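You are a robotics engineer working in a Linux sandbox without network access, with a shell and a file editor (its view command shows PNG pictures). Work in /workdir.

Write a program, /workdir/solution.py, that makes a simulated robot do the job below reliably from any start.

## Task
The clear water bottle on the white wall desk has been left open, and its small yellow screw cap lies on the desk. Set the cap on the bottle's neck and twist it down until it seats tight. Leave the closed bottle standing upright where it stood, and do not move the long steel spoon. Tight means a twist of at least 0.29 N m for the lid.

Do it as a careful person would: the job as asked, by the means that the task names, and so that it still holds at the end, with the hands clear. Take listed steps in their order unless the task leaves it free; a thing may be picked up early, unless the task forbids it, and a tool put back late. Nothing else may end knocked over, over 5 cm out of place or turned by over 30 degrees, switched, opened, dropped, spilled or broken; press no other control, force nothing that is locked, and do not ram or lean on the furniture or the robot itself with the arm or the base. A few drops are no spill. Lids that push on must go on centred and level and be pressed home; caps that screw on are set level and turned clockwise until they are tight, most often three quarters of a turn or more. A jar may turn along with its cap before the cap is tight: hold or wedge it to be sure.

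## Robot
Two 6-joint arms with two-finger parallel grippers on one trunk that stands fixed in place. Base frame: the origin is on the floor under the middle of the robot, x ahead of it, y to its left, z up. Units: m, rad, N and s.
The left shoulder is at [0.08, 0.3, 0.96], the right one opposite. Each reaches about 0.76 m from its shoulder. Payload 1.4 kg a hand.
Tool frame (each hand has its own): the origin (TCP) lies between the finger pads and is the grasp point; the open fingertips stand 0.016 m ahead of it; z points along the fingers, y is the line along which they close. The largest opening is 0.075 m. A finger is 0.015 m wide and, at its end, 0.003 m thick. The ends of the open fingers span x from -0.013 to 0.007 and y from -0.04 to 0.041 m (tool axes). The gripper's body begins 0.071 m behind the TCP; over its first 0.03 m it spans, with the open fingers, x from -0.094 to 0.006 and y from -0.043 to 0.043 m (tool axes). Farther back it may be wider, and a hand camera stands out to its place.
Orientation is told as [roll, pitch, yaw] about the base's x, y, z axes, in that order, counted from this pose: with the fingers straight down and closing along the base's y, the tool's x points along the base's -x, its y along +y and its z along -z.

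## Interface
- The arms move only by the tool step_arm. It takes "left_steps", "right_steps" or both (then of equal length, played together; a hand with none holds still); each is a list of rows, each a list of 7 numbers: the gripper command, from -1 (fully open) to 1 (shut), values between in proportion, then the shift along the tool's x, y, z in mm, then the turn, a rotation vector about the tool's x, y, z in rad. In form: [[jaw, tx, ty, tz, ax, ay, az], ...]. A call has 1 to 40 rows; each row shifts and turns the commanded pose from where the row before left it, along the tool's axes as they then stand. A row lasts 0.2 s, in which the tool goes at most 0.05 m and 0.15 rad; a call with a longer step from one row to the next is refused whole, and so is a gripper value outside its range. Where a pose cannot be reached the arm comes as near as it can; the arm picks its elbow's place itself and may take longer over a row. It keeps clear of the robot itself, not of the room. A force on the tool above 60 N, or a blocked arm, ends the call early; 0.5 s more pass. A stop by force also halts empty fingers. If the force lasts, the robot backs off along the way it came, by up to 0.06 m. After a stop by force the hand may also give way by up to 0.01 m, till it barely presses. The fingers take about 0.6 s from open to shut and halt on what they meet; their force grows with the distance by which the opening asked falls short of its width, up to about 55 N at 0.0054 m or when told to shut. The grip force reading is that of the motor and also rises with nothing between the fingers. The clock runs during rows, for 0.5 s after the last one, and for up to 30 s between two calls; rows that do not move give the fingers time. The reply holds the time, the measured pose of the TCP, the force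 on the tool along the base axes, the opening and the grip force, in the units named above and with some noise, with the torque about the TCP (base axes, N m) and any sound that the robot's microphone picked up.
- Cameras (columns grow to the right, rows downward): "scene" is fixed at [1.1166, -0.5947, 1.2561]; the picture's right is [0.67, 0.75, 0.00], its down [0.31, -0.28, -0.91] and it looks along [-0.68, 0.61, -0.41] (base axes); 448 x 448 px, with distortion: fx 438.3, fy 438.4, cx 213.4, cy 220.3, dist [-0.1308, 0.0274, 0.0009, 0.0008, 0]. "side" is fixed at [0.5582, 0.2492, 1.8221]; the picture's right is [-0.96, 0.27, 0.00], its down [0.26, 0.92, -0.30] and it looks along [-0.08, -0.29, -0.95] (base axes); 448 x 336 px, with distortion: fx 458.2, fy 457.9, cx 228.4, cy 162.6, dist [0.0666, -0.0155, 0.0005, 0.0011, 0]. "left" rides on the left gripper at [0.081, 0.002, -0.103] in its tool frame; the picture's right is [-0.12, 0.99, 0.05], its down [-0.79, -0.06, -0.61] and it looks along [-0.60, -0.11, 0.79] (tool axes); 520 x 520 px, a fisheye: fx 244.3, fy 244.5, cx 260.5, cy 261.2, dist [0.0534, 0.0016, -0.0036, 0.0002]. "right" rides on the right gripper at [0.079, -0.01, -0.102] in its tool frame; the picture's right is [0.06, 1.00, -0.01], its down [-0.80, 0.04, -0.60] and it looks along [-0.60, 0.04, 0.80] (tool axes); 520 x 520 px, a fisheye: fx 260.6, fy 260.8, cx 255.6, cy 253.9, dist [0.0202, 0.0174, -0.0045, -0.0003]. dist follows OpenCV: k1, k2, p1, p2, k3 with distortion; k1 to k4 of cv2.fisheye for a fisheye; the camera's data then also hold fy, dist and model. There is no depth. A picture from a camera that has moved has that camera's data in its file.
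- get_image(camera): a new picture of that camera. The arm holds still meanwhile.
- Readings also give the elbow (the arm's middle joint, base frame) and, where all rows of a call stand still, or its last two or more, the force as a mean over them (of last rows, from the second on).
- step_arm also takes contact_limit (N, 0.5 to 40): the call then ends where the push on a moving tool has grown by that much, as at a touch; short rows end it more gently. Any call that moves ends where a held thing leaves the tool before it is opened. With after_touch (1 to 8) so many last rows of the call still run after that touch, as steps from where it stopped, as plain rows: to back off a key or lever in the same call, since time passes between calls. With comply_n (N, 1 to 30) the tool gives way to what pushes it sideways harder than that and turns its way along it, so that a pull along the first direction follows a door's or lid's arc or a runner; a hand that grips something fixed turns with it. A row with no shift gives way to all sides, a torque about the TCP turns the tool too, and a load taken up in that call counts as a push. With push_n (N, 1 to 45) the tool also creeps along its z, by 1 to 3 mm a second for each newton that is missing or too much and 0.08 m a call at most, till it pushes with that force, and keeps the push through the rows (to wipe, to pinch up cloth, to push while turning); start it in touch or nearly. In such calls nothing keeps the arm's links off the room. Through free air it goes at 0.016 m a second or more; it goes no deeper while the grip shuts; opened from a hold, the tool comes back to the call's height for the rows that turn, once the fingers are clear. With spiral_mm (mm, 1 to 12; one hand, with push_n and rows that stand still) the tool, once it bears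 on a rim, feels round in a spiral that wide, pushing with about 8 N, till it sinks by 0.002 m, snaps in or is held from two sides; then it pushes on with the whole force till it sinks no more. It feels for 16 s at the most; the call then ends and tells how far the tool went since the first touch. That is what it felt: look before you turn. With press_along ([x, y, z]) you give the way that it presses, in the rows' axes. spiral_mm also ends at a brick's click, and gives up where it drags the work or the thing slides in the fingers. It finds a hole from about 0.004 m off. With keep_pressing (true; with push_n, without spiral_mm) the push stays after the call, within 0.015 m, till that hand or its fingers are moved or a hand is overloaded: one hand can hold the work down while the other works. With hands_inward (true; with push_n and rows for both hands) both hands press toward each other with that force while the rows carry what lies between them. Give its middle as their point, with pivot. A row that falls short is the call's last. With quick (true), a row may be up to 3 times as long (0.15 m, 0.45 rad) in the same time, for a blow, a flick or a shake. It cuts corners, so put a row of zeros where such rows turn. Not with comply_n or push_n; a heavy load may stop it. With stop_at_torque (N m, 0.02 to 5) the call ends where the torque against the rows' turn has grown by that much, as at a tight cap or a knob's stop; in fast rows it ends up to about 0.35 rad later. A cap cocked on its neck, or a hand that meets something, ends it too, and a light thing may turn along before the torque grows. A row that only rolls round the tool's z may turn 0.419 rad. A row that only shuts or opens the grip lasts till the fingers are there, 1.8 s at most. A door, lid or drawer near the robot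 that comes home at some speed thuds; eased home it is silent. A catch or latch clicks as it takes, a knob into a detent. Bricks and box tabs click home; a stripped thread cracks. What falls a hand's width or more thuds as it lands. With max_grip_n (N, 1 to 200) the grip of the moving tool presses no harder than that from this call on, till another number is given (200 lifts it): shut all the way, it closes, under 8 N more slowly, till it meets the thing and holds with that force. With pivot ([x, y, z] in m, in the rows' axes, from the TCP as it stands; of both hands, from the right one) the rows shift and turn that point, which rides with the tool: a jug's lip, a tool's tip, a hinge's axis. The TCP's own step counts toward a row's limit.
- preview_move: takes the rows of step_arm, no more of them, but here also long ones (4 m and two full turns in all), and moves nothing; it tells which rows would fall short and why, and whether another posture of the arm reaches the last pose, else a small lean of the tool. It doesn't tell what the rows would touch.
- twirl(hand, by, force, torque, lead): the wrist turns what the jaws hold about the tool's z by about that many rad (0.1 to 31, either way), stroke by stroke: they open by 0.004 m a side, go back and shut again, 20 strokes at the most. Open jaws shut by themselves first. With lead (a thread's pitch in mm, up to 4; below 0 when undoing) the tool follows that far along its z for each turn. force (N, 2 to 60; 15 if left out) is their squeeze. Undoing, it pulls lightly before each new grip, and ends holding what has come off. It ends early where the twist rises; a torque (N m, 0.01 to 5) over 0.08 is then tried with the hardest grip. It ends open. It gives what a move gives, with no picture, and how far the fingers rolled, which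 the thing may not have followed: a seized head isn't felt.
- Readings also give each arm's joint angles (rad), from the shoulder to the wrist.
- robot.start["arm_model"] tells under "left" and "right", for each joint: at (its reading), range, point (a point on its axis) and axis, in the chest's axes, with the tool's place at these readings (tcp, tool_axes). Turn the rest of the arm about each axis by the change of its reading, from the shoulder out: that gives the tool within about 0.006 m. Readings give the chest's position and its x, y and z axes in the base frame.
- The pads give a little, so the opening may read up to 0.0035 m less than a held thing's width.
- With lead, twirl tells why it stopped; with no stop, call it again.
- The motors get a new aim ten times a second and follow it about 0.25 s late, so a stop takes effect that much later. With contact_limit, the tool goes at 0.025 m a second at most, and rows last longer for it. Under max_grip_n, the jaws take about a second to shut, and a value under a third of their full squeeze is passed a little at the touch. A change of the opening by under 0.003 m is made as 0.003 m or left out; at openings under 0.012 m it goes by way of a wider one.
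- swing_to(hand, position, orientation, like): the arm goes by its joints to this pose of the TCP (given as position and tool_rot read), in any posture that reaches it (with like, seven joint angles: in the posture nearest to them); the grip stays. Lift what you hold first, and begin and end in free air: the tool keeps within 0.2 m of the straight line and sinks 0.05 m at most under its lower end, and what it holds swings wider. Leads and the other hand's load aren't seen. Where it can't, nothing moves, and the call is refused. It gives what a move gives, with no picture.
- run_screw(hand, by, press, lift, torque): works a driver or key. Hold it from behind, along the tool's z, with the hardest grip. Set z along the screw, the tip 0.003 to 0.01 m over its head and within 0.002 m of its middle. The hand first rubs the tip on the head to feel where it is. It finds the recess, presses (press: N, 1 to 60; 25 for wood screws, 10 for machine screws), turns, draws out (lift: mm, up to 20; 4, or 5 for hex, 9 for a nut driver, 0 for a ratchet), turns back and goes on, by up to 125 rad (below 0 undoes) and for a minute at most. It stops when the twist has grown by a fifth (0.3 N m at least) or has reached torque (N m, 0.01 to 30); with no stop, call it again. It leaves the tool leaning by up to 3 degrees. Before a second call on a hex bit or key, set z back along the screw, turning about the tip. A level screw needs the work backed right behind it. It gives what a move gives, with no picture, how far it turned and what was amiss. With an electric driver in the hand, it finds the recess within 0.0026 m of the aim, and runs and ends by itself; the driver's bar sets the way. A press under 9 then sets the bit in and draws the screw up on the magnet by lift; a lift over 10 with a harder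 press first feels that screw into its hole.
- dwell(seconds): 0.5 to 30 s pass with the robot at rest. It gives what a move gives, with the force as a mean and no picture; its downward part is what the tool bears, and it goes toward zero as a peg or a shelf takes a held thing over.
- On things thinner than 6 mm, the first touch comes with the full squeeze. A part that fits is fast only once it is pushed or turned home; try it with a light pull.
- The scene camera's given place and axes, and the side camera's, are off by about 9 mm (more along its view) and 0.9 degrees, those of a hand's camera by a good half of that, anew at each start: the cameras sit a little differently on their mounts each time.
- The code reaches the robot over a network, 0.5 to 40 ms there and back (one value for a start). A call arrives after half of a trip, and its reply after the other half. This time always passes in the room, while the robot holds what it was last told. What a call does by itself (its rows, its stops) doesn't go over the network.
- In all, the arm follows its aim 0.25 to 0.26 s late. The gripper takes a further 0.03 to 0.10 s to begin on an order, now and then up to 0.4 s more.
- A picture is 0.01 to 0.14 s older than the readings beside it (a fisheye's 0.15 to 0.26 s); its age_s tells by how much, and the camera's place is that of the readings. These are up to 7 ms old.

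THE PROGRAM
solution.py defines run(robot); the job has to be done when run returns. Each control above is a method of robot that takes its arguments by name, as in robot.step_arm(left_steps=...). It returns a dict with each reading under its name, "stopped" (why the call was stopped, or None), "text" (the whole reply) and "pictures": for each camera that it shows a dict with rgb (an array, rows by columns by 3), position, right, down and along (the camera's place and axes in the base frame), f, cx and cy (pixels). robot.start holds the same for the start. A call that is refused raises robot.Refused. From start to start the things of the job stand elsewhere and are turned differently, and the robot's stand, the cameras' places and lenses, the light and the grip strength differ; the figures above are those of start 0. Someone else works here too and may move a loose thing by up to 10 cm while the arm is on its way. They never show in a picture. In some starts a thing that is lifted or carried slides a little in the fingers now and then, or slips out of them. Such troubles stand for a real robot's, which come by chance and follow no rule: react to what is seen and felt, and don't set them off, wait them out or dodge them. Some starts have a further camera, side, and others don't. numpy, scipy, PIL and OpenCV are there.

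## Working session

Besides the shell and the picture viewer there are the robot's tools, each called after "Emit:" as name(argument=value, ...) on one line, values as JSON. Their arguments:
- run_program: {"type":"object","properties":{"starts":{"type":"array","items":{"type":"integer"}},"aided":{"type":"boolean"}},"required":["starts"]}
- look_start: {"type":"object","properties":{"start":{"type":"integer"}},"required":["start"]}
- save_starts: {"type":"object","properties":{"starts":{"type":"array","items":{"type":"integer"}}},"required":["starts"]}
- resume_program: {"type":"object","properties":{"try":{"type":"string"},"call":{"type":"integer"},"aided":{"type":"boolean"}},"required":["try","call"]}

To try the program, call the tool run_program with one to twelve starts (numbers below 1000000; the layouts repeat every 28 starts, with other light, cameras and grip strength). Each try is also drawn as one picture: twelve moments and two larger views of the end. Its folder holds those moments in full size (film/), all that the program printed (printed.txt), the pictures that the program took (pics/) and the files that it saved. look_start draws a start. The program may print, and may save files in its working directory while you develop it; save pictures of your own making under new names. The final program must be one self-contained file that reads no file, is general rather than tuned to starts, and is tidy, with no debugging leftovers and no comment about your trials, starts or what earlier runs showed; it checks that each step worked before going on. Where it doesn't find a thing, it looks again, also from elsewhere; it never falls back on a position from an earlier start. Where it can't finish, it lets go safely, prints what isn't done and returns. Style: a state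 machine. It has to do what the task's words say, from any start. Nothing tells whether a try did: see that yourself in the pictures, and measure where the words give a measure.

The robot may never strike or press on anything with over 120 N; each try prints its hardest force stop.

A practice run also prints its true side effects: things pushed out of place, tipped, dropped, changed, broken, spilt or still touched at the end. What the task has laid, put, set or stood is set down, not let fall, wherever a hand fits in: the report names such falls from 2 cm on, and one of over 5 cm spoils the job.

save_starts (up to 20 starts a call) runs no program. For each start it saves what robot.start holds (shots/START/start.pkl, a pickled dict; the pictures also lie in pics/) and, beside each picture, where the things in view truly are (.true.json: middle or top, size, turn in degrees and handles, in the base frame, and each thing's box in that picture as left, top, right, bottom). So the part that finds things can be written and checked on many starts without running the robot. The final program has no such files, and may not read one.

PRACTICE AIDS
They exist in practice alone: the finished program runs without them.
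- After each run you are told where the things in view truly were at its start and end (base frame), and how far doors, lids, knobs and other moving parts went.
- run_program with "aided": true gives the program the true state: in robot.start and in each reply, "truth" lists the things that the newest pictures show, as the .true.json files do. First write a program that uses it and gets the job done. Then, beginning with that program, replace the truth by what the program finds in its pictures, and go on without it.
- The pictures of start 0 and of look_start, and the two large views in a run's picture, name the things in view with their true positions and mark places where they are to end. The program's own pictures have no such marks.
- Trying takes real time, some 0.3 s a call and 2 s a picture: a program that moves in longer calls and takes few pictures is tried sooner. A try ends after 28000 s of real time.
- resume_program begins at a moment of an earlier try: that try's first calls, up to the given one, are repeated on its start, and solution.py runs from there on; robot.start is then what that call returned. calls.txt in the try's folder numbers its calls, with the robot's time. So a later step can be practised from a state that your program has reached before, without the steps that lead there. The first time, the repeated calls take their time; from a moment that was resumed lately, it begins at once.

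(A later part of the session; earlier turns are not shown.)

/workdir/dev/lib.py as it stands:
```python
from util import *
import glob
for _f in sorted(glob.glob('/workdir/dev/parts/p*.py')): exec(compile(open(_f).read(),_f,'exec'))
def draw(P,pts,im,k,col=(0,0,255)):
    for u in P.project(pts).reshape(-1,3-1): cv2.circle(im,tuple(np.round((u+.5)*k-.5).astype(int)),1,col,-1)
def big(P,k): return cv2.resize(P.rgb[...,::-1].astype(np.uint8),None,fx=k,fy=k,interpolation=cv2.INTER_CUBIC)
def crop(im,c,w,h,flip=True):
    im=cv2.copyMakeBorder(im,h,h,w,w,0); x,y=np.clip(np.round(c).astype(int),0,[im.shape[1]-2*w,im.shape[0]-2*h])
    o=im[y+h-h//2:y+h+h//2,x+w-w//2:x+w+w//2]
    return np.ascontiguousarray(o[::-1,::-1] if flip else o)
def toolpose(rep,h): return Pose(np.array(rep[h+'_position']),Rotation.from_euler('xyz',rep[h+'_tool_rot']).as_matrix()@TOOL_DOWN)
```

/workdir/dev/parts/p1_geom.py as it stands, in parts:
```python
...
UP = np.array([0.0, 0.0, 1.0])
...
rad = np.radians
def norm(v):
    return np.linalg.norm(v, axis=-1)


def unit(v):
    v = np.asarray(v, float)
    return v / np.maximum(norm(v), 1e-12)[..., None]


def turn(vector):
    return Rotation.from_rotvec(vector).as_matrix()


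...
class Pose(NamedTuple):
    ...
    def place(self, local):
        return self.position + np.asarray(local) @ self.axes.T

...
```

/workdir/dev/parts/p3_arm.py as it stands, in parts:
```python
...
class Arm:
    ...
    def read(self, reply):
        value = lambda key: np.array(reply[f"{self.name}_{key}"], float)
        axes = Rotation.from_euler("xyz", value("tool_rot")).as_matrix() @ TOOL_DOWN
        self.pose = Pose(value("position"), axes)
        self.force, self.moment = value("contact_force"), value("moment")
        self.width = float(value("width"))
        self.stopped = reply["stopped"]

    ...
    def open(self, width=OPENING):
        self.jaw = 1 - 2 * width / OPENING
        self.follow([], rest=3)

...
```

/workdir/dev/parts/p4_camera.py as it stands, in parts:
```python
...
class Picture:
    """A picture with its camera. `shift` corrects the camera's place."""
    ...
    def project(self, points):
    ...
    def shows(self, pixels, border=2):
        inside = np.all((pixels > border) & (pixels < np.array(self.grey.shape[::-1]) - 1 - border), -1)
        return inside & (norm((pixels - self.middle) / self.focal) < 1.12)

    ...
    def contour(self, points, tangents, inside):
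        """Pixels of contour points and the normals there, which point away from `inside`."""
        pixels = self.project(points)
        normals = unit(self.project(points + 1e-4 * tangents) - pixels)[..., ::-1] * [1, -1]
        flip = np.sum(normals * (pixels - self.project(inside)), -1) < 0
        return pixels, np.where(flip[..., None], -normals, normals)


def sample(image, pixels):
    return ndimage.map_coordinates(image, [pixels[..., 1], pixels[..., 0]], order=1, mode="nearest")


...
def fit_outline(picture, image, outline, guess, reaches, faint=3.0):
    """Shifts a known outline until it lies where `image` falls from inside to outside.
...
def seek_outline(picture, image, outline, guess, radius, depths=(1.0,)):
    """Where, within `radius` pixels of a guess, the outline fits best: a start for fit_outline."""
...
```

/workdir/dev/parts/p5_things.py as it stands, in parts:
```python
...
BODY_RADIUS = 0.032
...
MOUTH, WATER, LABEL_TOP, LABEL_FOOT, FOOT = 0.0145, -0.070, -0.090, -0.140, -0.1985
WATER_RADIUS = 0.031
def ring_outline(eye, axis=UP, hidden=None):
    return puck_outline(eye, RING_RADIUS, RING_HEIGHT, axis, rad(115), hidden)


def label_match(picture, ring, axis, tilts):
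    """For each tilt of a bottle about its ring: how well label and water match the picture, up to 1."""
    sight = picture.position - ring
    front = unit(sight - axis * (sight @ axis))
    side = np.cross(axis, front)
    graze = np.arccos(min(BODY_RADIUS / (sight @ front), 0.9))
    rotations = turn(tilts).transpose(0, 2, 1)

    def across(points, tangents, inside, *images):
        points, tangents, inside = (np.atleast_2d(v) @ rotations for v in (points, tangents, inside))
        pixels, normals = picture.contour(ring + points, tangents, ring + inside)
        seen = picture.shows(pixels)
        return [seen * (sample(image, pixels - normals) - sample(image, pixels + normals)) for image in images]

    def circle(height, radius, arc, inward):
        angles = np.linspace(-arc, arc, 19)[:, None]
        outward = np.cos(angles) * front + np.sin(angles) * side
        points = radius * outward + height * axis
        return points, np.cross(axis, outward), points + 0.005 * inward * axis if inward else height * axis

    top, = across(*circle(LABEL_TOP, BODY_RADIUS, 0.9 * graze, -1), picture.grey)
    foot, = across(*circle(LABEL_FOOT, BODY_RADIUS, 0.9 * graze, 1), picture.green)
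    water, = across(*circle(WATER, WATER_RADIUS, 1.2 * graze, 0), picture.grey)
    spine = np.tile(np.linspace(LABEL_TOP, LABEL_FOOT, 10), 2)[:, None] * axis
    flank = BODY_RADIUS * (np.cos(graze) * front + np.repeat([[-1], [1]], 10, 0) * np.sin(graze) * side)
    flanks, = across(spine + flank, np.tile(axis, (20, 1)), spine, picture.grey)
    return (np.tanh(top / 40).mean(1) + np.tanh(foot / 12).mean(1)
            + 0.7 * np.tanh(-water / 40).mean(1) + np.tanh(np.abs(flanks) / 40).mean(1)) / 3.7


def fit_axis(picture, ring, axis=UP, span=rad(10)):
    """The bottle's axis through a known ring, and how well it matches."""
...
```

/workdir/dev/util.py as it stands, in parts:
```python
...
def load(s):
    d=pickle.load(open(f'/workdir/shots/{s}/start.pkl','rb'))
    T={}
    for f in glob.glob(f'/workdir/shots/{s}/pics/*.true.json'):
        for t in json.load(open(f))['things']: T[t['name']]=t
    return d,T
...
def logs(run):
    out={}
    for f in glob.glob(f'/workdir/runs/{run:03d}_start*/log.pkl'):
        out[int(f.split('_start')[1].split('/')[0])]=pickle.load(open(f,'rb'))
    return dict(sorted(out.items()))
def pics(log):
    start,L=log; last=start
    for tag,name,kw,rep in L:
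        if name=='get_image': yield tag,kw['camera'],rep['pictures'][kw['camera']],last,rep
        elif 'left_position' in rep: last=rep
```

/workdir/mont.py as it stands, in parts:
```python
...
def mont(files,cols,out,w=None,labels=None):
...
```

```bash
cd /workdir/dev; cat > t9.py <<'E'
from lib import *
import lib
D=logs(4); F={(s,t):(r,a,sh,m) for s,t,r,a,sh,m in pickle.load(open('/tmp/fits.pkl','rb'))}
data=[]
for s in D:
    for t,c,p,_,_ in pics(D[s]):
        if (s,t) in F and t in('far','over2','pre','Ffar') and F[s,t][3]>0.56 and F[s,t][2]>0.9: data.append((Picture(p),*F[s,t][:2]))
print(len(data))
def total(): return np.mean([fit_axis(P,r,a,rad(2.0))[1] for P,r,a in data])
print(total())
for name,st in [('LABEL_FOOT',.002),('WATER',.001),('BODY_RADIUS',.0005),('WATER_RADIUS',.0005),('LABEL_TOP',.001)]*2:
    v0=getattr(lib,name); res=[]
    for k in(-2,-1,0,1,2):
        setattr(lib,name,v0+k*st); res.append(total())
    setattr(lib,name,v0+(np.argmax(res)-2)*st); print(name,round(getattr(lib,name),4),np.round(res,3))
ims=[]
for s in (0,2,9,12,22,24):
    for t,c,p,_,_ in pics(D[s]):
        if t in('Ffar','Fnear'):
            P=Picture(p); im=big(P,2); r=F[s,t][0]; draw(P,ring_outline(P.position)(r)[0],im,2)
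            ims.append(crop(im,P.project(r-UP*0.08)*2,300,560))
mont(ims[::2]+ims[1::2],6,'../m1.png')
E
time python3 t9.py
```

```text
35
0.70336425
LABEL_FOOT -0.14 [0.661 0.692 0.703 0.696 0.66 ]
WATER -0.07 [0.662 0.691 0.703 0.698 0.683]
BODY_RADIUS 0.032 [0.67  0.691 0.703 0.702 0.689]
WATER_RADIUS 0.031 [0.671 0.697 0.703 0.697 0.679]
LABEL_TOP -0.09 [0.659 0.699 0.703 0.675 0.629]
LABEL_FOOT -0.14 [0.661 0.692 0.703 0.696 0.66 ]
WATER -0.07 [0.662 0.691 0.703 0.698 0.683]
BODY_RADIUS 0.032 [0.67  0.691 0.703 0.702 0.689]
WATER_RADIUS 0.031 [0.671 0.697 0.703 0.697 0.679]
LABEL_TOP -0.09 [0.659 0.699 0.703 0.675 0.629]
real	0m32.319s
user	0m30.701s
sys	0m1.783s
```

View /workdir/m1.png

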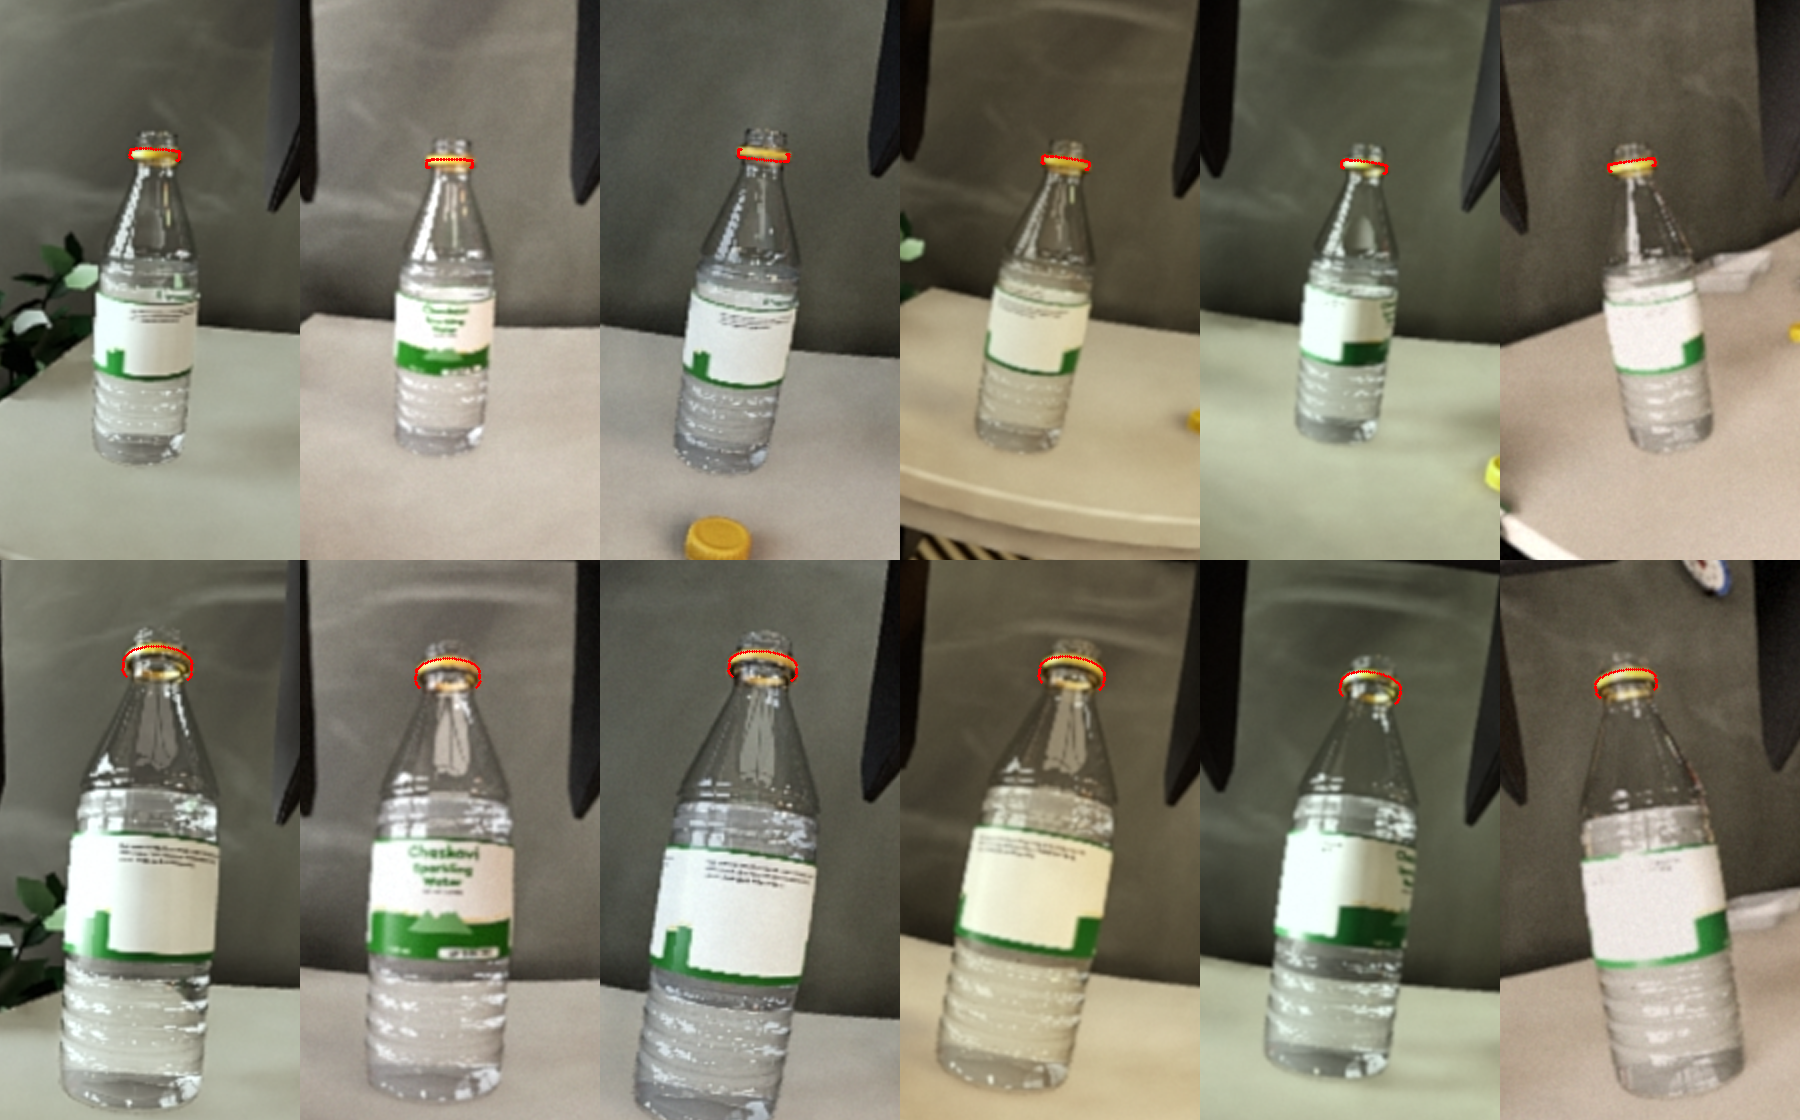

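```bash
cd /workdir/dev; python3 - <<'E'
s=open('parts/p5_things.py').read()
i=s.index('def label_match')
s=s[:i]+'''def label_match(picture, rings, axis, tilts):
    """For each place of the ring and tilt of the bottle: how well label and water match, up to 1."""
    sight = picture.position - rings.mean(0)
    front = unit(sight - axis * (sight @ axis))
    side = np.cross(axis, front)
    graze = np.arccos(min(BODY_RADIUS / (sight @ front), 0.9))
    rotations = turn(tilts).transpose(0, 2, 1)

    def fall(image, points, tangents, inside):
        points, tangents, inside = (np.atleast_2d(v) @ rotations for v in (points, tangents, inside))
        pixels, normals = picture.contour(rings[:, None] + points, tangents, rings[:, None] + inside)
        return picture.shows(pixels) * (sample(image, pixels - normals) - sample(image, pixels + normals))

    def circle(height, radius, arc, inward):
        angles = np.linspace(-arc, arc, 15)[:, None]
        outward = np.cos(angles) * front + np.sin(angles) * side
        points = radius * outward + height * axis
        return points, np.cross(axis, outward), points + 0.005 * inward * axis if inward else height * axis

    spine = np.tile(np.linspace(LABEL_TOP, LABEL_FOOT, 8), 2)[:, None] * axis
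    flank = BODY_RADIUS * (np.cos(graze) * front + np.repeat([[-1], [1]], 8, 0) * np.sin(graze) * side)
    marks = [fall(picture.grey, *circle(LABEL_TOP, BODY_RADIUS, 0.9 * graze, -1)) / 40,
             fall(picture.green, *circle(LABEL_FOOT, BODY_RADIUS, 0.9 * graze, 1)) / 12,
             np.abs(fall(picture.grey, spine + flank, np.tile(axis, (16, 1)), spine)) / 40]
    if sight @ axis > WATER + 0.05:
        marks.append(-fall(picture.grey, *circle(WATER, WATER_RADIUS, 1.2 * graze, 0)) / 40)
    return np.mean([np.tanh(mark).mean(1) for mark in marks], axis=0)


class Bottle(NamedTuple):
    ring: np.ndarray
    axis: np.ndarray
    match: float = 0.0

    def at(self, height):
        return self.ring + height * self.axis


def fit_label(picture, ring, axis=UP, span=rad(9)):
    """The bottle that hangs on a ring seen at about this place."""
    ray, distance = unit(ring - picture.position), norm(ring - picture.position)
    doubt = distance ** 2 * (0.06 if ray @ axis < -0.2 else 0.25)
    toward = unit(np.cross(ray, axis))
    directions = np.stack([toward, np.cross(axis, toward)])
    depth, tilt, reach = 0.0, np.zeros(3), np.array([span, span, 2.4 * doubt])
    for counts in np.array([[9, 9, 3], [3, 3, 2], [2, 2, 2], [2, 2, 2]]):
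        grid = np.stack(np.meshgrid(*(np.linspace(-1, 1, 2 * n + 1) for n in counts)), -1).reshape(-1, 3) * reach
        tilts, depths = tilt + grid[:, :2] @ directions, depth + grid[:, 2]
        match = label_match(picture, ring + depths[:, None] * ray, axis, tilts)
        best = np.argmax(match - 0.02 * (depths / doubt) ** 2 - 0.05 * (norm(tilts) / rad(9)) ** 2)
        tilt, depth, reach = tilts[best], depths[best], 1.2 * reach / counts
    return Bottle(ring + depth * ray, turn(tilt) @ axis, match[best])
'''
open('parts/p5_things.py','w').write(s)
E
cat > t8.py <<'E'
from lib import *
D=logs(4); data=[]
for s in D:
    T={t['name']:t for t in D[s][0]['truth']}; B=np.array(T['water bottle']['centre']); out=f'{s:2d} '
    for t,c,p,_,_ in pics(D[s]):
        if t in('surveyN','far','over','pre','surveyF','Ffar','Fnear'):
            P=Picture(p); o=ring_outline(P.position)
            g=seek_outline(P,P.yellow,o,B+[0,0,0.092],40,(0.85,0.92,1,1.08))
            f=fit_outline(P,P.yellow,o,g,(4,3,2,2))
            b=fit_label(P,f.point); a=b.axis
            out+=f'|{t[:5]} {norm(b.ring-f.point)*1e3:2.0f} {np.degrees(a[0]):4.1f} {np.degrees(a[1]):4.1f} {b.match:.2f}'
            data.append((s,t,b))
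    print(out)
pickle.dump([(s,t,tuple(b)) for s,t,b in data],open('/tmp/fits.pkl','wb'))
E
time python3 t8.py
```

```text
 0 |surve  6 -3.1 -0.3 0.81|surve 30  1.6  3.3 0.56|far  2 -3.0  0.0 0.72|over  0 -2.3  0.2 0.72|pre  0 -2.2 -0.4 0.84|Ffar  0 -0.7 -1.3 0.66|Fnear 21 -0.3 -2.7 0.75
 2 |surve  4 -2.2 -3.9 0.81|surve 15 -3.6 -6.4 0.14|far  4 -1.1 -4.3 0.72|over  1 -0.7 -4.2 0.70|pre  0 -0.4 -3.4 0.80|Ffar 14  6.2  5.2 0.62|Fnear 10  0.4 -2.0 0.79
 5 |surve  4  1.2  0.4 0.71|surve  3 -4.6  2.8 0.15|far  2  1.4  0.9 0.67|over  0  1.5  1.0 0.62|pre  1  1.8 -0.6 0.78|Ffar  0 -0.0 -2.8 0.67|Fnear  3  1.9 -2.0 0.64
 9 |surve 11  3.8 -0.2 0.60|surve  3  3.7  3.2 0.59|far  0  1.8  1.7 0.67|over  0  2.2  1.5 0.49|pre  1  1.9  1.9 0.64|Ffar  0  7.9  3.8 0.50|Fnear  0  2.7 -0.3 0.86
11 |surve  3 -3.8  1.2 0.71|surve 16 -1.8  1.7 0.54|far  4 -3.8  0.6 0.70|over  1 -3.6  0.5 0.74|pre  0 -3.5  1.2 0.79|Ffar  0 -0.3 -4.8 0.78|Fnear 16  1.5 -1.5 0.62
12 |surve  4 -0.1  5.3 0.62|surve 23  4.3  1.6 0.69|far  1  0.2  5.4 0.61|over  1  0.2  4.9 0.58|pre  0  0.1  4.9 0.68|Ffar  5  1.0 -1.0 0.60|Fnear 12  2.0 -0.1 0.88
19 |surve  0  5.1 -0.7 0.81|surve  6 -1.3 -1.3 0.76|far  1  3.7 -3.0 0.82|over  0  4.7 -3.8 0.66|pre  2  4.5 -3.3 0.69|Ffar  0  4.6  1.3 0.71|Fnear 12  0.3 -2.4 0.94
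20 |surve  5 -0.0 -1.0 0.84|surve 31  2.0  0.8 0.43|far  1 -0.2 -1.2 0.77|over  0  1.1 -1.3 0.77|pre  1  1.0 -1.1 0.82|Ffar  5  1.8 -1.3 0.61|Fnear 10  1.8 -2.9 0.80
22 |surve  3  1.8  3.6 0.75|surve  0 -3.1 -0.3 0.02|far  3  1.8  3.3 0.69|over  1  2.5  3.2 0.70|pre  0  2.6  4.0 0.81|Ffar 22  5.2  9.7 0.59|Fnear 16 -0.6  0.6 0.62
23 |surve 12 -3.6  0.7 0.67|surve 15  0.7 -1.3 0.49|far  0 -3.3  1.6 0.36|over  4 -0.4 -0.1 0.08|pre  0 -2.3  1.2 0.50|Ffar  5  0.6 -1.9 0.63|Fnear  2  2.3 -0.6 0.68
24 |surve  2 -1.6 -0.1 0.56|surve 18  3.4 -2.8 0.67|far  1 -0.6  1.1 0.62|over  0  1.2  1.5 0.59|pre  0 -0.3  1.2 0.59|Ffar  0 -0.6  0.3 0.54|Fnear  0 -0.3 -1.0 0.86
27 |surve  4 -3.8  1.8 0.63|surve  1 -2.0 -2.3 0.02|far  2 -3.5  2.7 0.61|over  0 -2.8  2.4 0.64|pre  0 -2.4  2.6 0.77|Ffar  0  7.0  3.9 0.85|Fnear 24 -0.3 -6.1 0.78
real	0m7.393s
user	0m7.352s
sys	0m0.230s
```

```bash
cd /workdir && ls && ls dev dev/parts runs && cat dev/parts/p*.py
```

```text
dev
m1.png
m2.png
mont.py
pics
runs
shots
solution.py
start0
summ.py
dev:
e1.py
e2.py
exp_base.py
kin.py
lib.py
logwrap.py
parts
t1.py
t2.py
t3.py
t4.py
t5.py
t6.py
t7.py
t8.py
t9.py
topview.py
util.py

dev/parts:
p0_head.py
p1_geom.py
p2_link.py
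p3_arm.py
p4_camera.py
p5_things.py

runs:
003_start0
004_start0
004_start11
004_start12
004_start19
004_start2
004_start20
004_start22
004_start23
004_start24
004_start27
004_start5
004_start9
from typing import NamedTuple

import cv2
import numpy as np
from scipy import ndimage
from scipy.spatial.transform import Rotation


# ---------------------------------------------------------------- geometry

UP = np.array([0.0, 0.0, 1.0])
TOOL_DOWN = np.diag([-1.0, 1.0, -1.0])
rad = np.radians


def norm(v):
    return np.linalg.norm(v, axis=-1)


def unit(v):
    v = np.asarray(v, float)
    return v / np.maximum(norm(v), 1e-12)[..., None]


def turn(vector):
    return Rotation.from_rotvec(vector).as_matrix()


def turn_of(matrix):
    return Rotation.from_matrix(matrix).as_rotvec()


def tipping(axis):
    """The least rotation that takes the base's z to `axis`."""
    cross = np.cross(UP, axis)
    return turn(unit(cross) * np.arctan2(norm(cross), axis[2]))


def level(heading):
    heading = np.asarray(heading, float)
    return np.stack([np.cos(heading), np.sin(heading), 0 * heading], -1)


def attitude(heading, lean):
    """Tool axes whose fingers close level and lean from straight down toward `heading`."""
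    return turn([0, 0, heading]) @ turn([0, -lean, 0]) @ TOOL_DOWN


class Pose(NamedTuple):
    position: np.ndarray
    axes: np.ndarray

    def place(self, local):
        return self.position + np.asarray(local) @ self.axes.T

    def local(self, point):
        return (np.asarray(point) - self.position) @ self.axes

    def shifted(self, by):
        return Pose(self.position + by, self.axes)

    def turned(self, vector, about):
        rotation = turn(vector)
        return Pose(about + rotation @ (self.position - about), rotation @ self.axes)


def pose_holding(point, local, axes):
    """The pose with these axes that has its own point `local` at `point`."""
    return Pose(point - axes @ np.asarray(local), axes)


def straight_path(start, end, step=0.02, swing=0.08):
    shift, rotation = end.position - start.position, turn_of(end.axes @ start.axes.T)
    count = int(max(1, np.ceil(norm(shift) / step), np.ceil(norm(rotation) / swing)))
    return [Pose(start.position + shift * t, turn(rotation * t) @ start.axes)
            for t in np.arange(1, count + 1) / count]


# -------------------------------------------------------------- kinematics

class Linkage:
    """Closed-form kinematics of one arm.

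    A posture is: the heading of the arm's plane, the elevations of upper arm,
    forearm and wrist link in that plane, the wrist's yaw and the hand's roll.
    """

    def __init__(self, model, chest):
        point, axis = np.array(model["point"]) + chest, np.array(model["axis"])
        at, limits = np.array(model["at"]), np.array(model["range"])
        axes = Rotation.from_matrix(np.array(model["tool_axes"]).T).as_matrix()
        wrist = point[6] + axis[6] * ((point[5] - point[6]) @ axis[6])
        links = np.diff([point[1], point[3], point[4], wrist], axis=0)
        self.base = np.array([*point[0, :2], point[1, 2]])
        self.offset = norm(point[1] - self.base)
        self.lengths = norm(links)
        self.wrist = (wrist - model["tcp"] - chest) @ axes
        rises = np.arctan2(links[:, 2], links @ np.cross(axis[1], UP))
        bends = -np.diff([0.0, *rises])
        self.bend_limits = limits[[1, 3, 4]] + (bends - at[[1, 3, 4]])[:, None]
        self.yaw_limit = np.ptp(limits[5]) / 2
        self.roll_limit = np.ptp(limits[6]) / 2

    def bearing(self, point):
        return np.arctan2(point[1] - self.base[1], point[0] - self.base[0])

    def distance(self, point):
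        return norm((point - self.base)[..., :2])

    def solve(self, pose):
        """The posture for a pose, and the angle it has to spare (below 0: out of reach)."""
        wrist = pose.place(self.wrist)
        heading = self.bearing(wrist)
        out, across = level(heading), level(heading + np.pi / 2)
        finger = pose.axes[:, 2]
        yaw = np.arcsin(np.clip(finger @ across, -1, 1))
        third = np.arctan2(finger[2], finger @ out)
        side = np.cos(yaw) * across - np.sin(yaw) * (np.cos(third) * out + np.sin(third) * UP)
        roll = np.arctan2(-side @ pose.axes[:, 0], side @ pose.axes[:, 1])
        upper, fore, link = self.lengths
        r = self.distance(wrist) - self.offset - link * np.cos(third)
        z = wrist[2] - self.base[2] - link * np.sin(third)
        stretch = (r * r + z * z - upper ** 2 - fore ** 2) / (2 * upper * fore)
        bend = np.arccos(np.clip(stretch, -1, 1))
        first = np.arctan2(z, r) + np.arctan2(fore * np.sin(bend), upper + fore * np.cos(bend))
        bends = np.array([-first, bend, first - bend - third])
        spare = min((bends - self.bend_limits[:, 0]).min(), (self.bend_limits[:, 1] - bends).min(),
                    self.yaw_limit - abs(yaw), self.roll_limit - abs(roll), 4 * (1 - stretch))
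        return np.array([heading, first, first - bend, third, yaw, roll]), spare

    def joints(self, posture):
        """Shoulder, elbow, the wrist's pitch joint and the wrist's middle."""
        out, rises = level(posture[0]), posture[1:4, None]
        links = self.lengths[:, None] * (np.cos(rises) * out + np.sin(rises) * UP)
        return np.cumsum([self.base + self.offset * out, *links], axis=0)

    def pose(self, posture):
        heading, _, _, third, yaw, roll = posture
        axes = attitude(heading, third + np.pi / 2) @ turn([-yaw, 0, 0]) @ turn([0, 0, -roll])
        return pose_holding(self.joints(posture)[3], self.wrist, axes)

    def swing_path(self, start, end, step=0.03, swing=0.1):
        """Poses on the way by the joints, which stays within reach."""
        a, b = self.solve(start)[0], self.solve(end)[0]
        count = int(max(1, np.ceil(1.3 * len(straight_path(start, end, step, swing))),
                        np.ceil(np.abs(b - a).max() / swing)))
        return [self.pose(a + (b - a) * t) for t in np.arange(1, count) / count] + [end]


# -------------------------------------------------------------------- arms

OPENING = 0.075


class Trouble(Exception):
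    """A step did not work out."""


class Arm:
    """One arm. Every move is counted from where the tool is read to be."""

    def __init__(self, robot, name):
        self.robot, self.name = robot, name
        self.link = Linkage(robot.start["arm_model"][name], np.array(robot.start["chest position"]))
        self.jaw = -1.0
        self.read(robot.start)
        self.home = self.pose

    def read(self, reply):
        value = lambda key: np.array(reply[f"{self.name}_{key}"], float)
        axes = Rotation.from_euler("xyz", value("tool_rot")).as_matrix() @ TOOL_DOWN
        self.pose = Pose(value("position"), axes)
        self.force, self.moment = value("contact_force"), value("moment")
        self.width = float(value("width"))
        self.stopped = reply["stopped"]

    def follow(self, path, rest=1, **options):
        """Runs through the poses and rests for some rows. False if the move was stopped."""
        poses = [self.pose, *path]
        rows = [[self.jaw, *(1000 * a.local(b.position)).tolist(), *turn_of(a.axes.T @ b.axes).tolist()]
                for a, b in zip(poses, poses[1:])]
        rows += [[self.jaw, 0, 0, 0, 0, 0, 0]] * rest
        for first in range(0, len(rows), 40):
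            self.read(self.robot.step_arm(**{f"{self.name}_steps": rows[first:first + 40]}, **options))
            if self.stopped:
                return False
        return True

    def move(self, target, step=0.02, **options):
        return self.follow(straight_path(self.pose, target, step), **options)

    def settle(self, target, within=0.001, tries=3):
        """Takes up what the soft joints leave over."""
        for _ in range(tries):
            if norm(target.position - self.pose.position) < within \
                    and norm(turn_of(target.axes @ self.pose.axes.T)) < rad(0.6):
                break
            self.move(target, step=0.01)

    def open(self, width=OPENING):
        self.jaw = 1 - 2 * width / OPENING
        self.follow([], rest=3)

    def shut(self, force):
        self.jaw = 1.0
        self.follow([], rest=7, max_grip_n=force)


# ---------------------------------------------------------------- pictures

class Picture:
    """A picture with its camera. `shift` corrects the camera's place."""

    def __init__(self, data, shift=np.zeros(3)):
        self.rgb = np.asarray(data["rgb"], np.float32)
        self.position = np.array(data["position"]) + shift
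        self.axes = Rotation.from_matrix(np.array([data["right"], data["down"], data["along"]]).T).as_matrix()
        self.focal = np.array([data["f"], data.get("fy", data["f"])])
        self.middle = np.array([data["cx"], data["cy"]])
        self.fisheye = data.get("model") == "fisheye"
        self.dist = np.array(data.get("dist", np.zeros(5)), float)
        red, green, blue = np.moveaxis(self.rgb, -1, 0)
        self.grey = (red + green + blue) / 3
        self.yellow = (red + green) / 2 - blue
        self.green = green - (red + blue) / 2

    def project(self, points):
        x, y, z = np.moveaxis((np.asarray(points) - self.position) @ self.axes, -1, 0)
        k = self.dist
        if self.fisheye:
            off = np.hypot(x, y) + 1e-12
            angle = np.arctan2(off, z)
            gain = angle * np.polyval([*k[3::-1], 1], np.minimum(angle, 1.5) ** 2) / off
            flat = x * gain, y * gain
        else:
            x, y = x / np.maximum(z, 1e-3), y / np.maximum(z, 1e-3)
            rr = np.minimum(x * x + y * y, 2.0)
            gain = np.polyval([k[4], k[1], k[0], 1], rr)
            flat = (x * gain + 2 * k[2] * x * y + k[3] * (rr + 2 * x * x),
                    y * gain + 2 * k[3] * x * y + k[2] * (rr + 2 * y * y))
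        return np.stack(flat, -1) * self.focal + self.middle

    def rays(self, pixels):
        flat = ((np.asarray(pixels, float) - self.middle) / self.focal).reshape(-1, 1, 2)
        undistort = cv2.fisheye.undistortPoints if self.fisheye else cv2.undistortPoints
        flat = undistort(flat, np.eye(3), self.dist).reshape(np.shape(pixels))
        return unit(np.concatenate([flat, np.ones_like(flat[..., :1])], -1)) @ self.axes.T

    def shows(self, pixels, border=2):
        inside = np.all((pixels > border) & (pixels < np.array(self.grey.shape[::-1]) - 1 - border), -1)
        return inside & (norm((pixels - self.middle) / self.focal) < 1.12)

    def scale(self, point):
        """Pixels per metre at a point."""
        return self.focal[0] / norm(point - self.position)

    def contour(self, points, tangents, inside):
        """Pixels of contour points and the normals there, which point away from `inside`."""
        pixels = self.project(points)
        normals = unit(self.project(points + 1e-4 * tangents) - pixels)[..., ::-1] * [1, -1]
        flip = np.sum(normals * (pixels - self.project(inside)), -1) < 0
        return pixels, np.where(flip[..., None], -normals, normals)


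def sample(image, pixels):
    return ndimage.map_coordinates(image, [pixels[..., 1], pixels[..., 0]], order=1, mode="nearest")


def blur(image, sigma):
    return cv2.GaussianBlur(image, (0, 0), sigma)


class Fit(NamedTuple):
    point: np.ndarray
    share: float        # of the outline that lies on an edge
    contrast: float     # how fast the picture falls across those edges, per pixel


def fit_outline(picture, image, outline, guess, reaches, faint=3.0):
    """Shifts a known outline until it lies where `image` falls from inside to outside.

    outline(point) gives the outline's points, their tangents and points inside it.
    """
    point = np.array(guess, float)
    for reach in reaches:
        points, tangents, inside = outline(point)
        pixels, normals = picture.contour(points, tangents, inside)
        steps = np.arange(-reach, reach + 0.01, 0.25)
        probes = pixels[:, None] + steps[:, None] * normals[:, None]
        fall = (sample(image, probes - 0.75 * normals[:, None]) - sample(image, probes + 0.75 * normals[:, None])) / 1.5
        fall = ndimage.gaussian_filter1d(fall, 1.5, axis=1, mode="nearest")
        best = np.argmax(fall * np.exp(-0.5 * (steps / reach) ** 2), axis=1)
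        contrast = fall[np.arange(len(best)), best]
        near = np.abs(steps - steps[best, None]) <= 1.0
        peak = np.maximum(fall - 0.8 * contrast[:, None], 0) * near + 1e-9
        offsets = (peak @ steps) / peak.sum(1)
        usable = picture.shows(pixels) & (contrast > faint)
        if usable.sum() < 8:
            return Fit(point, 0.0, 0.0)
        slopes = np.stack([np.sum((picture.project(points + 1e-4 * e) - pixels) * normals, -1) * 1e4
                           for e in np.eye(3)], -1)
        trust = usable * np.minimum(contrast / np.median(contrast[usable]), 1)
        shift = np.zeros(3)
        for spread in np.array([1.0, 0.5, 0.25, 0.25]) * reach:
            weights = trust / (1 + ((offsets - slopes @ shift) / spread) ** 2) ** 2
            weighted = slopes.T * weights
            shift = np.linalg.solve(weighted @ slopes + np.eye(3) / 0.01 ** 2, weighted @ offsets)
        point += shift
    good = usable & (np.abs(offsets - slopes @ shift) < 0.8)
    return Fit(point, good.mean(), np.median(contrast[good]) if good.any() else 0.0)


def puck_outline(eye, radius, height, axis=UP, arc=np.pi, hidden=None):
    """The outline of a short cylinder about its middle, up to `arc` to either side of its front."""
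    def outline(middle):
        sight = eye - middle
        front = unit(sight - axis * (sight @ axis))
        side = np.cross(axis, front)
        angles = np.linspace(-arc, arc, 61)[:, None]
        outward = np.cos(angles) * front + np.sin(angles) * side
        points, tangents = [], []
        for end in (-1, 1):
            keep = (outward @ sight > radius) != (end * (sight @ axis) > height / 2)
            points.append(middle + radius * outward[keep] + end * height / 2 * axis)
            tangents.append(np.cross(axis, outward[keep]))
        graze = np.arccos(min(radius / (sight @ front), 1.0))
        rises = np.linspace(-0.3, 0.3, 6)[:, None] * height
        for angle in (-graze, graze):
            points.append(middle + radius * (np.cos(angle) * front + np.sin(angle) * side) + rises * axis)
            tangents.append(np.tile(axis, (len(rises), 1)))
        points, tangents = np.concatenate(points), np.concatenate(tangents)
        keep = np.ones(len(points), bool) if hidden is None else ~hidden(points)
        return points[keep], tangents[keep], middle
    return outline


def seek_outline(picture, image, outline, guess, radius, depths=(1.0,)):
    """Where, within `radius` pixels of a guess, the outline fits best: a start for fit_outline."""
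    sight = guess - picture.position
    right = unit(np.cross(sight, picture.axes[:, 1]))
    across = np.stack([right, unit(np.cross(sight, right))]) / picture.scale(guess)
    steps = np.arange(-radius, radius + 0.1, max(1.0, radius / 20))
    grid = np.stack(np.meshgrid(steps, steps), -1).reshape(-1, 2)
    best = -np.inf, guess
    for depth in depths:
        middle = picture.position + sight * depth
        pixels, normals = picture.contour(*outline(middle))
        middles = middle + depth * grid @ across
        probes = pixels + (picture.project(middles) - picture.project(middle))[:, None]
        fall = sample(image, probes - 1.2 * normals) - sample(image, probes + 1.2 * normals)
        scores = np.tanh(fall / 40).mean(1)
        best = max(best, (scores.max(), middles[scores.argmax()]), key=lambda pair: pair[0])
    return best[1]


# ------------------------------------------------------- the bottle and cap

CAP_RADIUS, CAP_HEIGHT = 0.016, 0.013
RING_RADIUS, RING_HEIGHT = 0.016, 0.0045    # the yellow band left on the neck
BODY_RADIUS = 0.032
# heights along the bottle, from the middle of the ring
MOUTH, WATER, LABEL_TOP, LABEL_FOOT, FOOT = 0.0145, -0.070, -0.090, -0.140, -0.1985
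WATER_RADIUS = 0.031


def ring_outline(eye, axis=UP, hidden=None):
    return puck_outline(eye, RING_RADIUS, RING_HEIGHT, axis, rad(115), hidden)


def label_match(picture, rings, axis, tilts):
    """For each place of the ring and tilt of the bottle: how well label and water match, up to 1."""
    sight = picture.position - rings.mean(0)
    front = unit(sight - axis * (sight @ axis))
    side = np.cross(axis, front)
    graze = np.arccos(min(BODY_RADIUS / (sight @ front), 0.9))
    rotations = turn(tilts).transpose(0, 2, 1)

    def fall(image, points, tangents, inside):
        points, tangents, inside = (np.atleast_2d(v) @ rotations for v in (points, tangents, inside))
        pixels, normals = picture.contour(rings[:, None] + points, tangents, rings[:, None] + inside)
        return picture.shows(pixels) * (sample(image, pixels - normals) - sample(image, pixels + normals))

    def circle(height, radius, arc, inward):
        angles = np.linspace(-arc, arc, 15)[:, None]
        outward = np.cos(angles) * front + np.sin(angles) * side
        points = radius * outward + height * axis
        return points, np.cross(axis, outward), points + 0.005 * inward * axis if inward else height * axis

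    spine = np.tile(np.linspace(LABEL_TOP, LABEL_FOOT, 8), 2)[:, None] * axis
    flank = BODY_RADIUS * (np.cos(graze) * front + np.repeat([[-1], [1]], 8, 0) * np.sin(graze) * side)
    marks = [fall(picture.grey, *circle(LABEL_TOP, BODY_RADIUS, 0.9 * graze, -1)) / 40,
             fall(picture.green, *circle(LABEL_FOOT, BODY_RADIUS, 0.9 * graze, 1)) / 12,
             np.abs(fall(picture.grey, spine + flank, np.tile(axis, (16, 1)), spine)) / 40]
    if sight @ axis > WATER + 0.05:
        marks.append(-fall(picture.grey, *circle(WATER, WATER_RADIUS, 1.2 * graze, 0)) / 40)
    return np.mean([np.tanh(mark).mean(1) for mark in marks], axis=0)


class Bottle(NamedTuple):
    ring: np.ndarray
    axis: np.ndarray
    match: float = 0.0

    def at(self, height):
        return self.ring + height * self.axis


def fit_label(picture, ring, axis=UP, span=rad(9)):
    """The bottle that hangs on a ring seen at about this place."""
    ray, distance = unit(ring - picture.position), norm(ring - picture.position)
    doubt = distance ** 2 * (0.06 if ray @ axis < -0.2 else 0.25)
    toward = unit(np.cross(ray, axis))
    directions = np.stack([toward, np.cross(axis, toward)])
    depth, tilt, reach = 0.0, np.zeros(3), np.array([span, span, 2.4 * doubt])
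    for counts in np.array([[9, 9, 3], [3, 3, 2], [2, 2, 2], [2, 2, 2]]):
        grid = np.stack(np.meshgrid(*(np.linspace(-1, 1, 2 * n + 1) for n in counts)), -1).reshape(-1, 3) * reach
        tilts, depths = tilt + grid[:, :2] @ directions, depth + grid[:, 2]
        match = label_match(picture, ring + depths[:, None] * ray, axis, tilts)
        best = np.argmax(match - 0.02 * (depths / doubt) ** 2 - 0.05 * (norm(tilts) / rad(9)) ** 2)
        tilt, depth, reach = tilts[best], depths[best], 1.2 * reach / counts
    return Bottle(ring + depth * ray, turn(tilt) @ axis, match[best])
```

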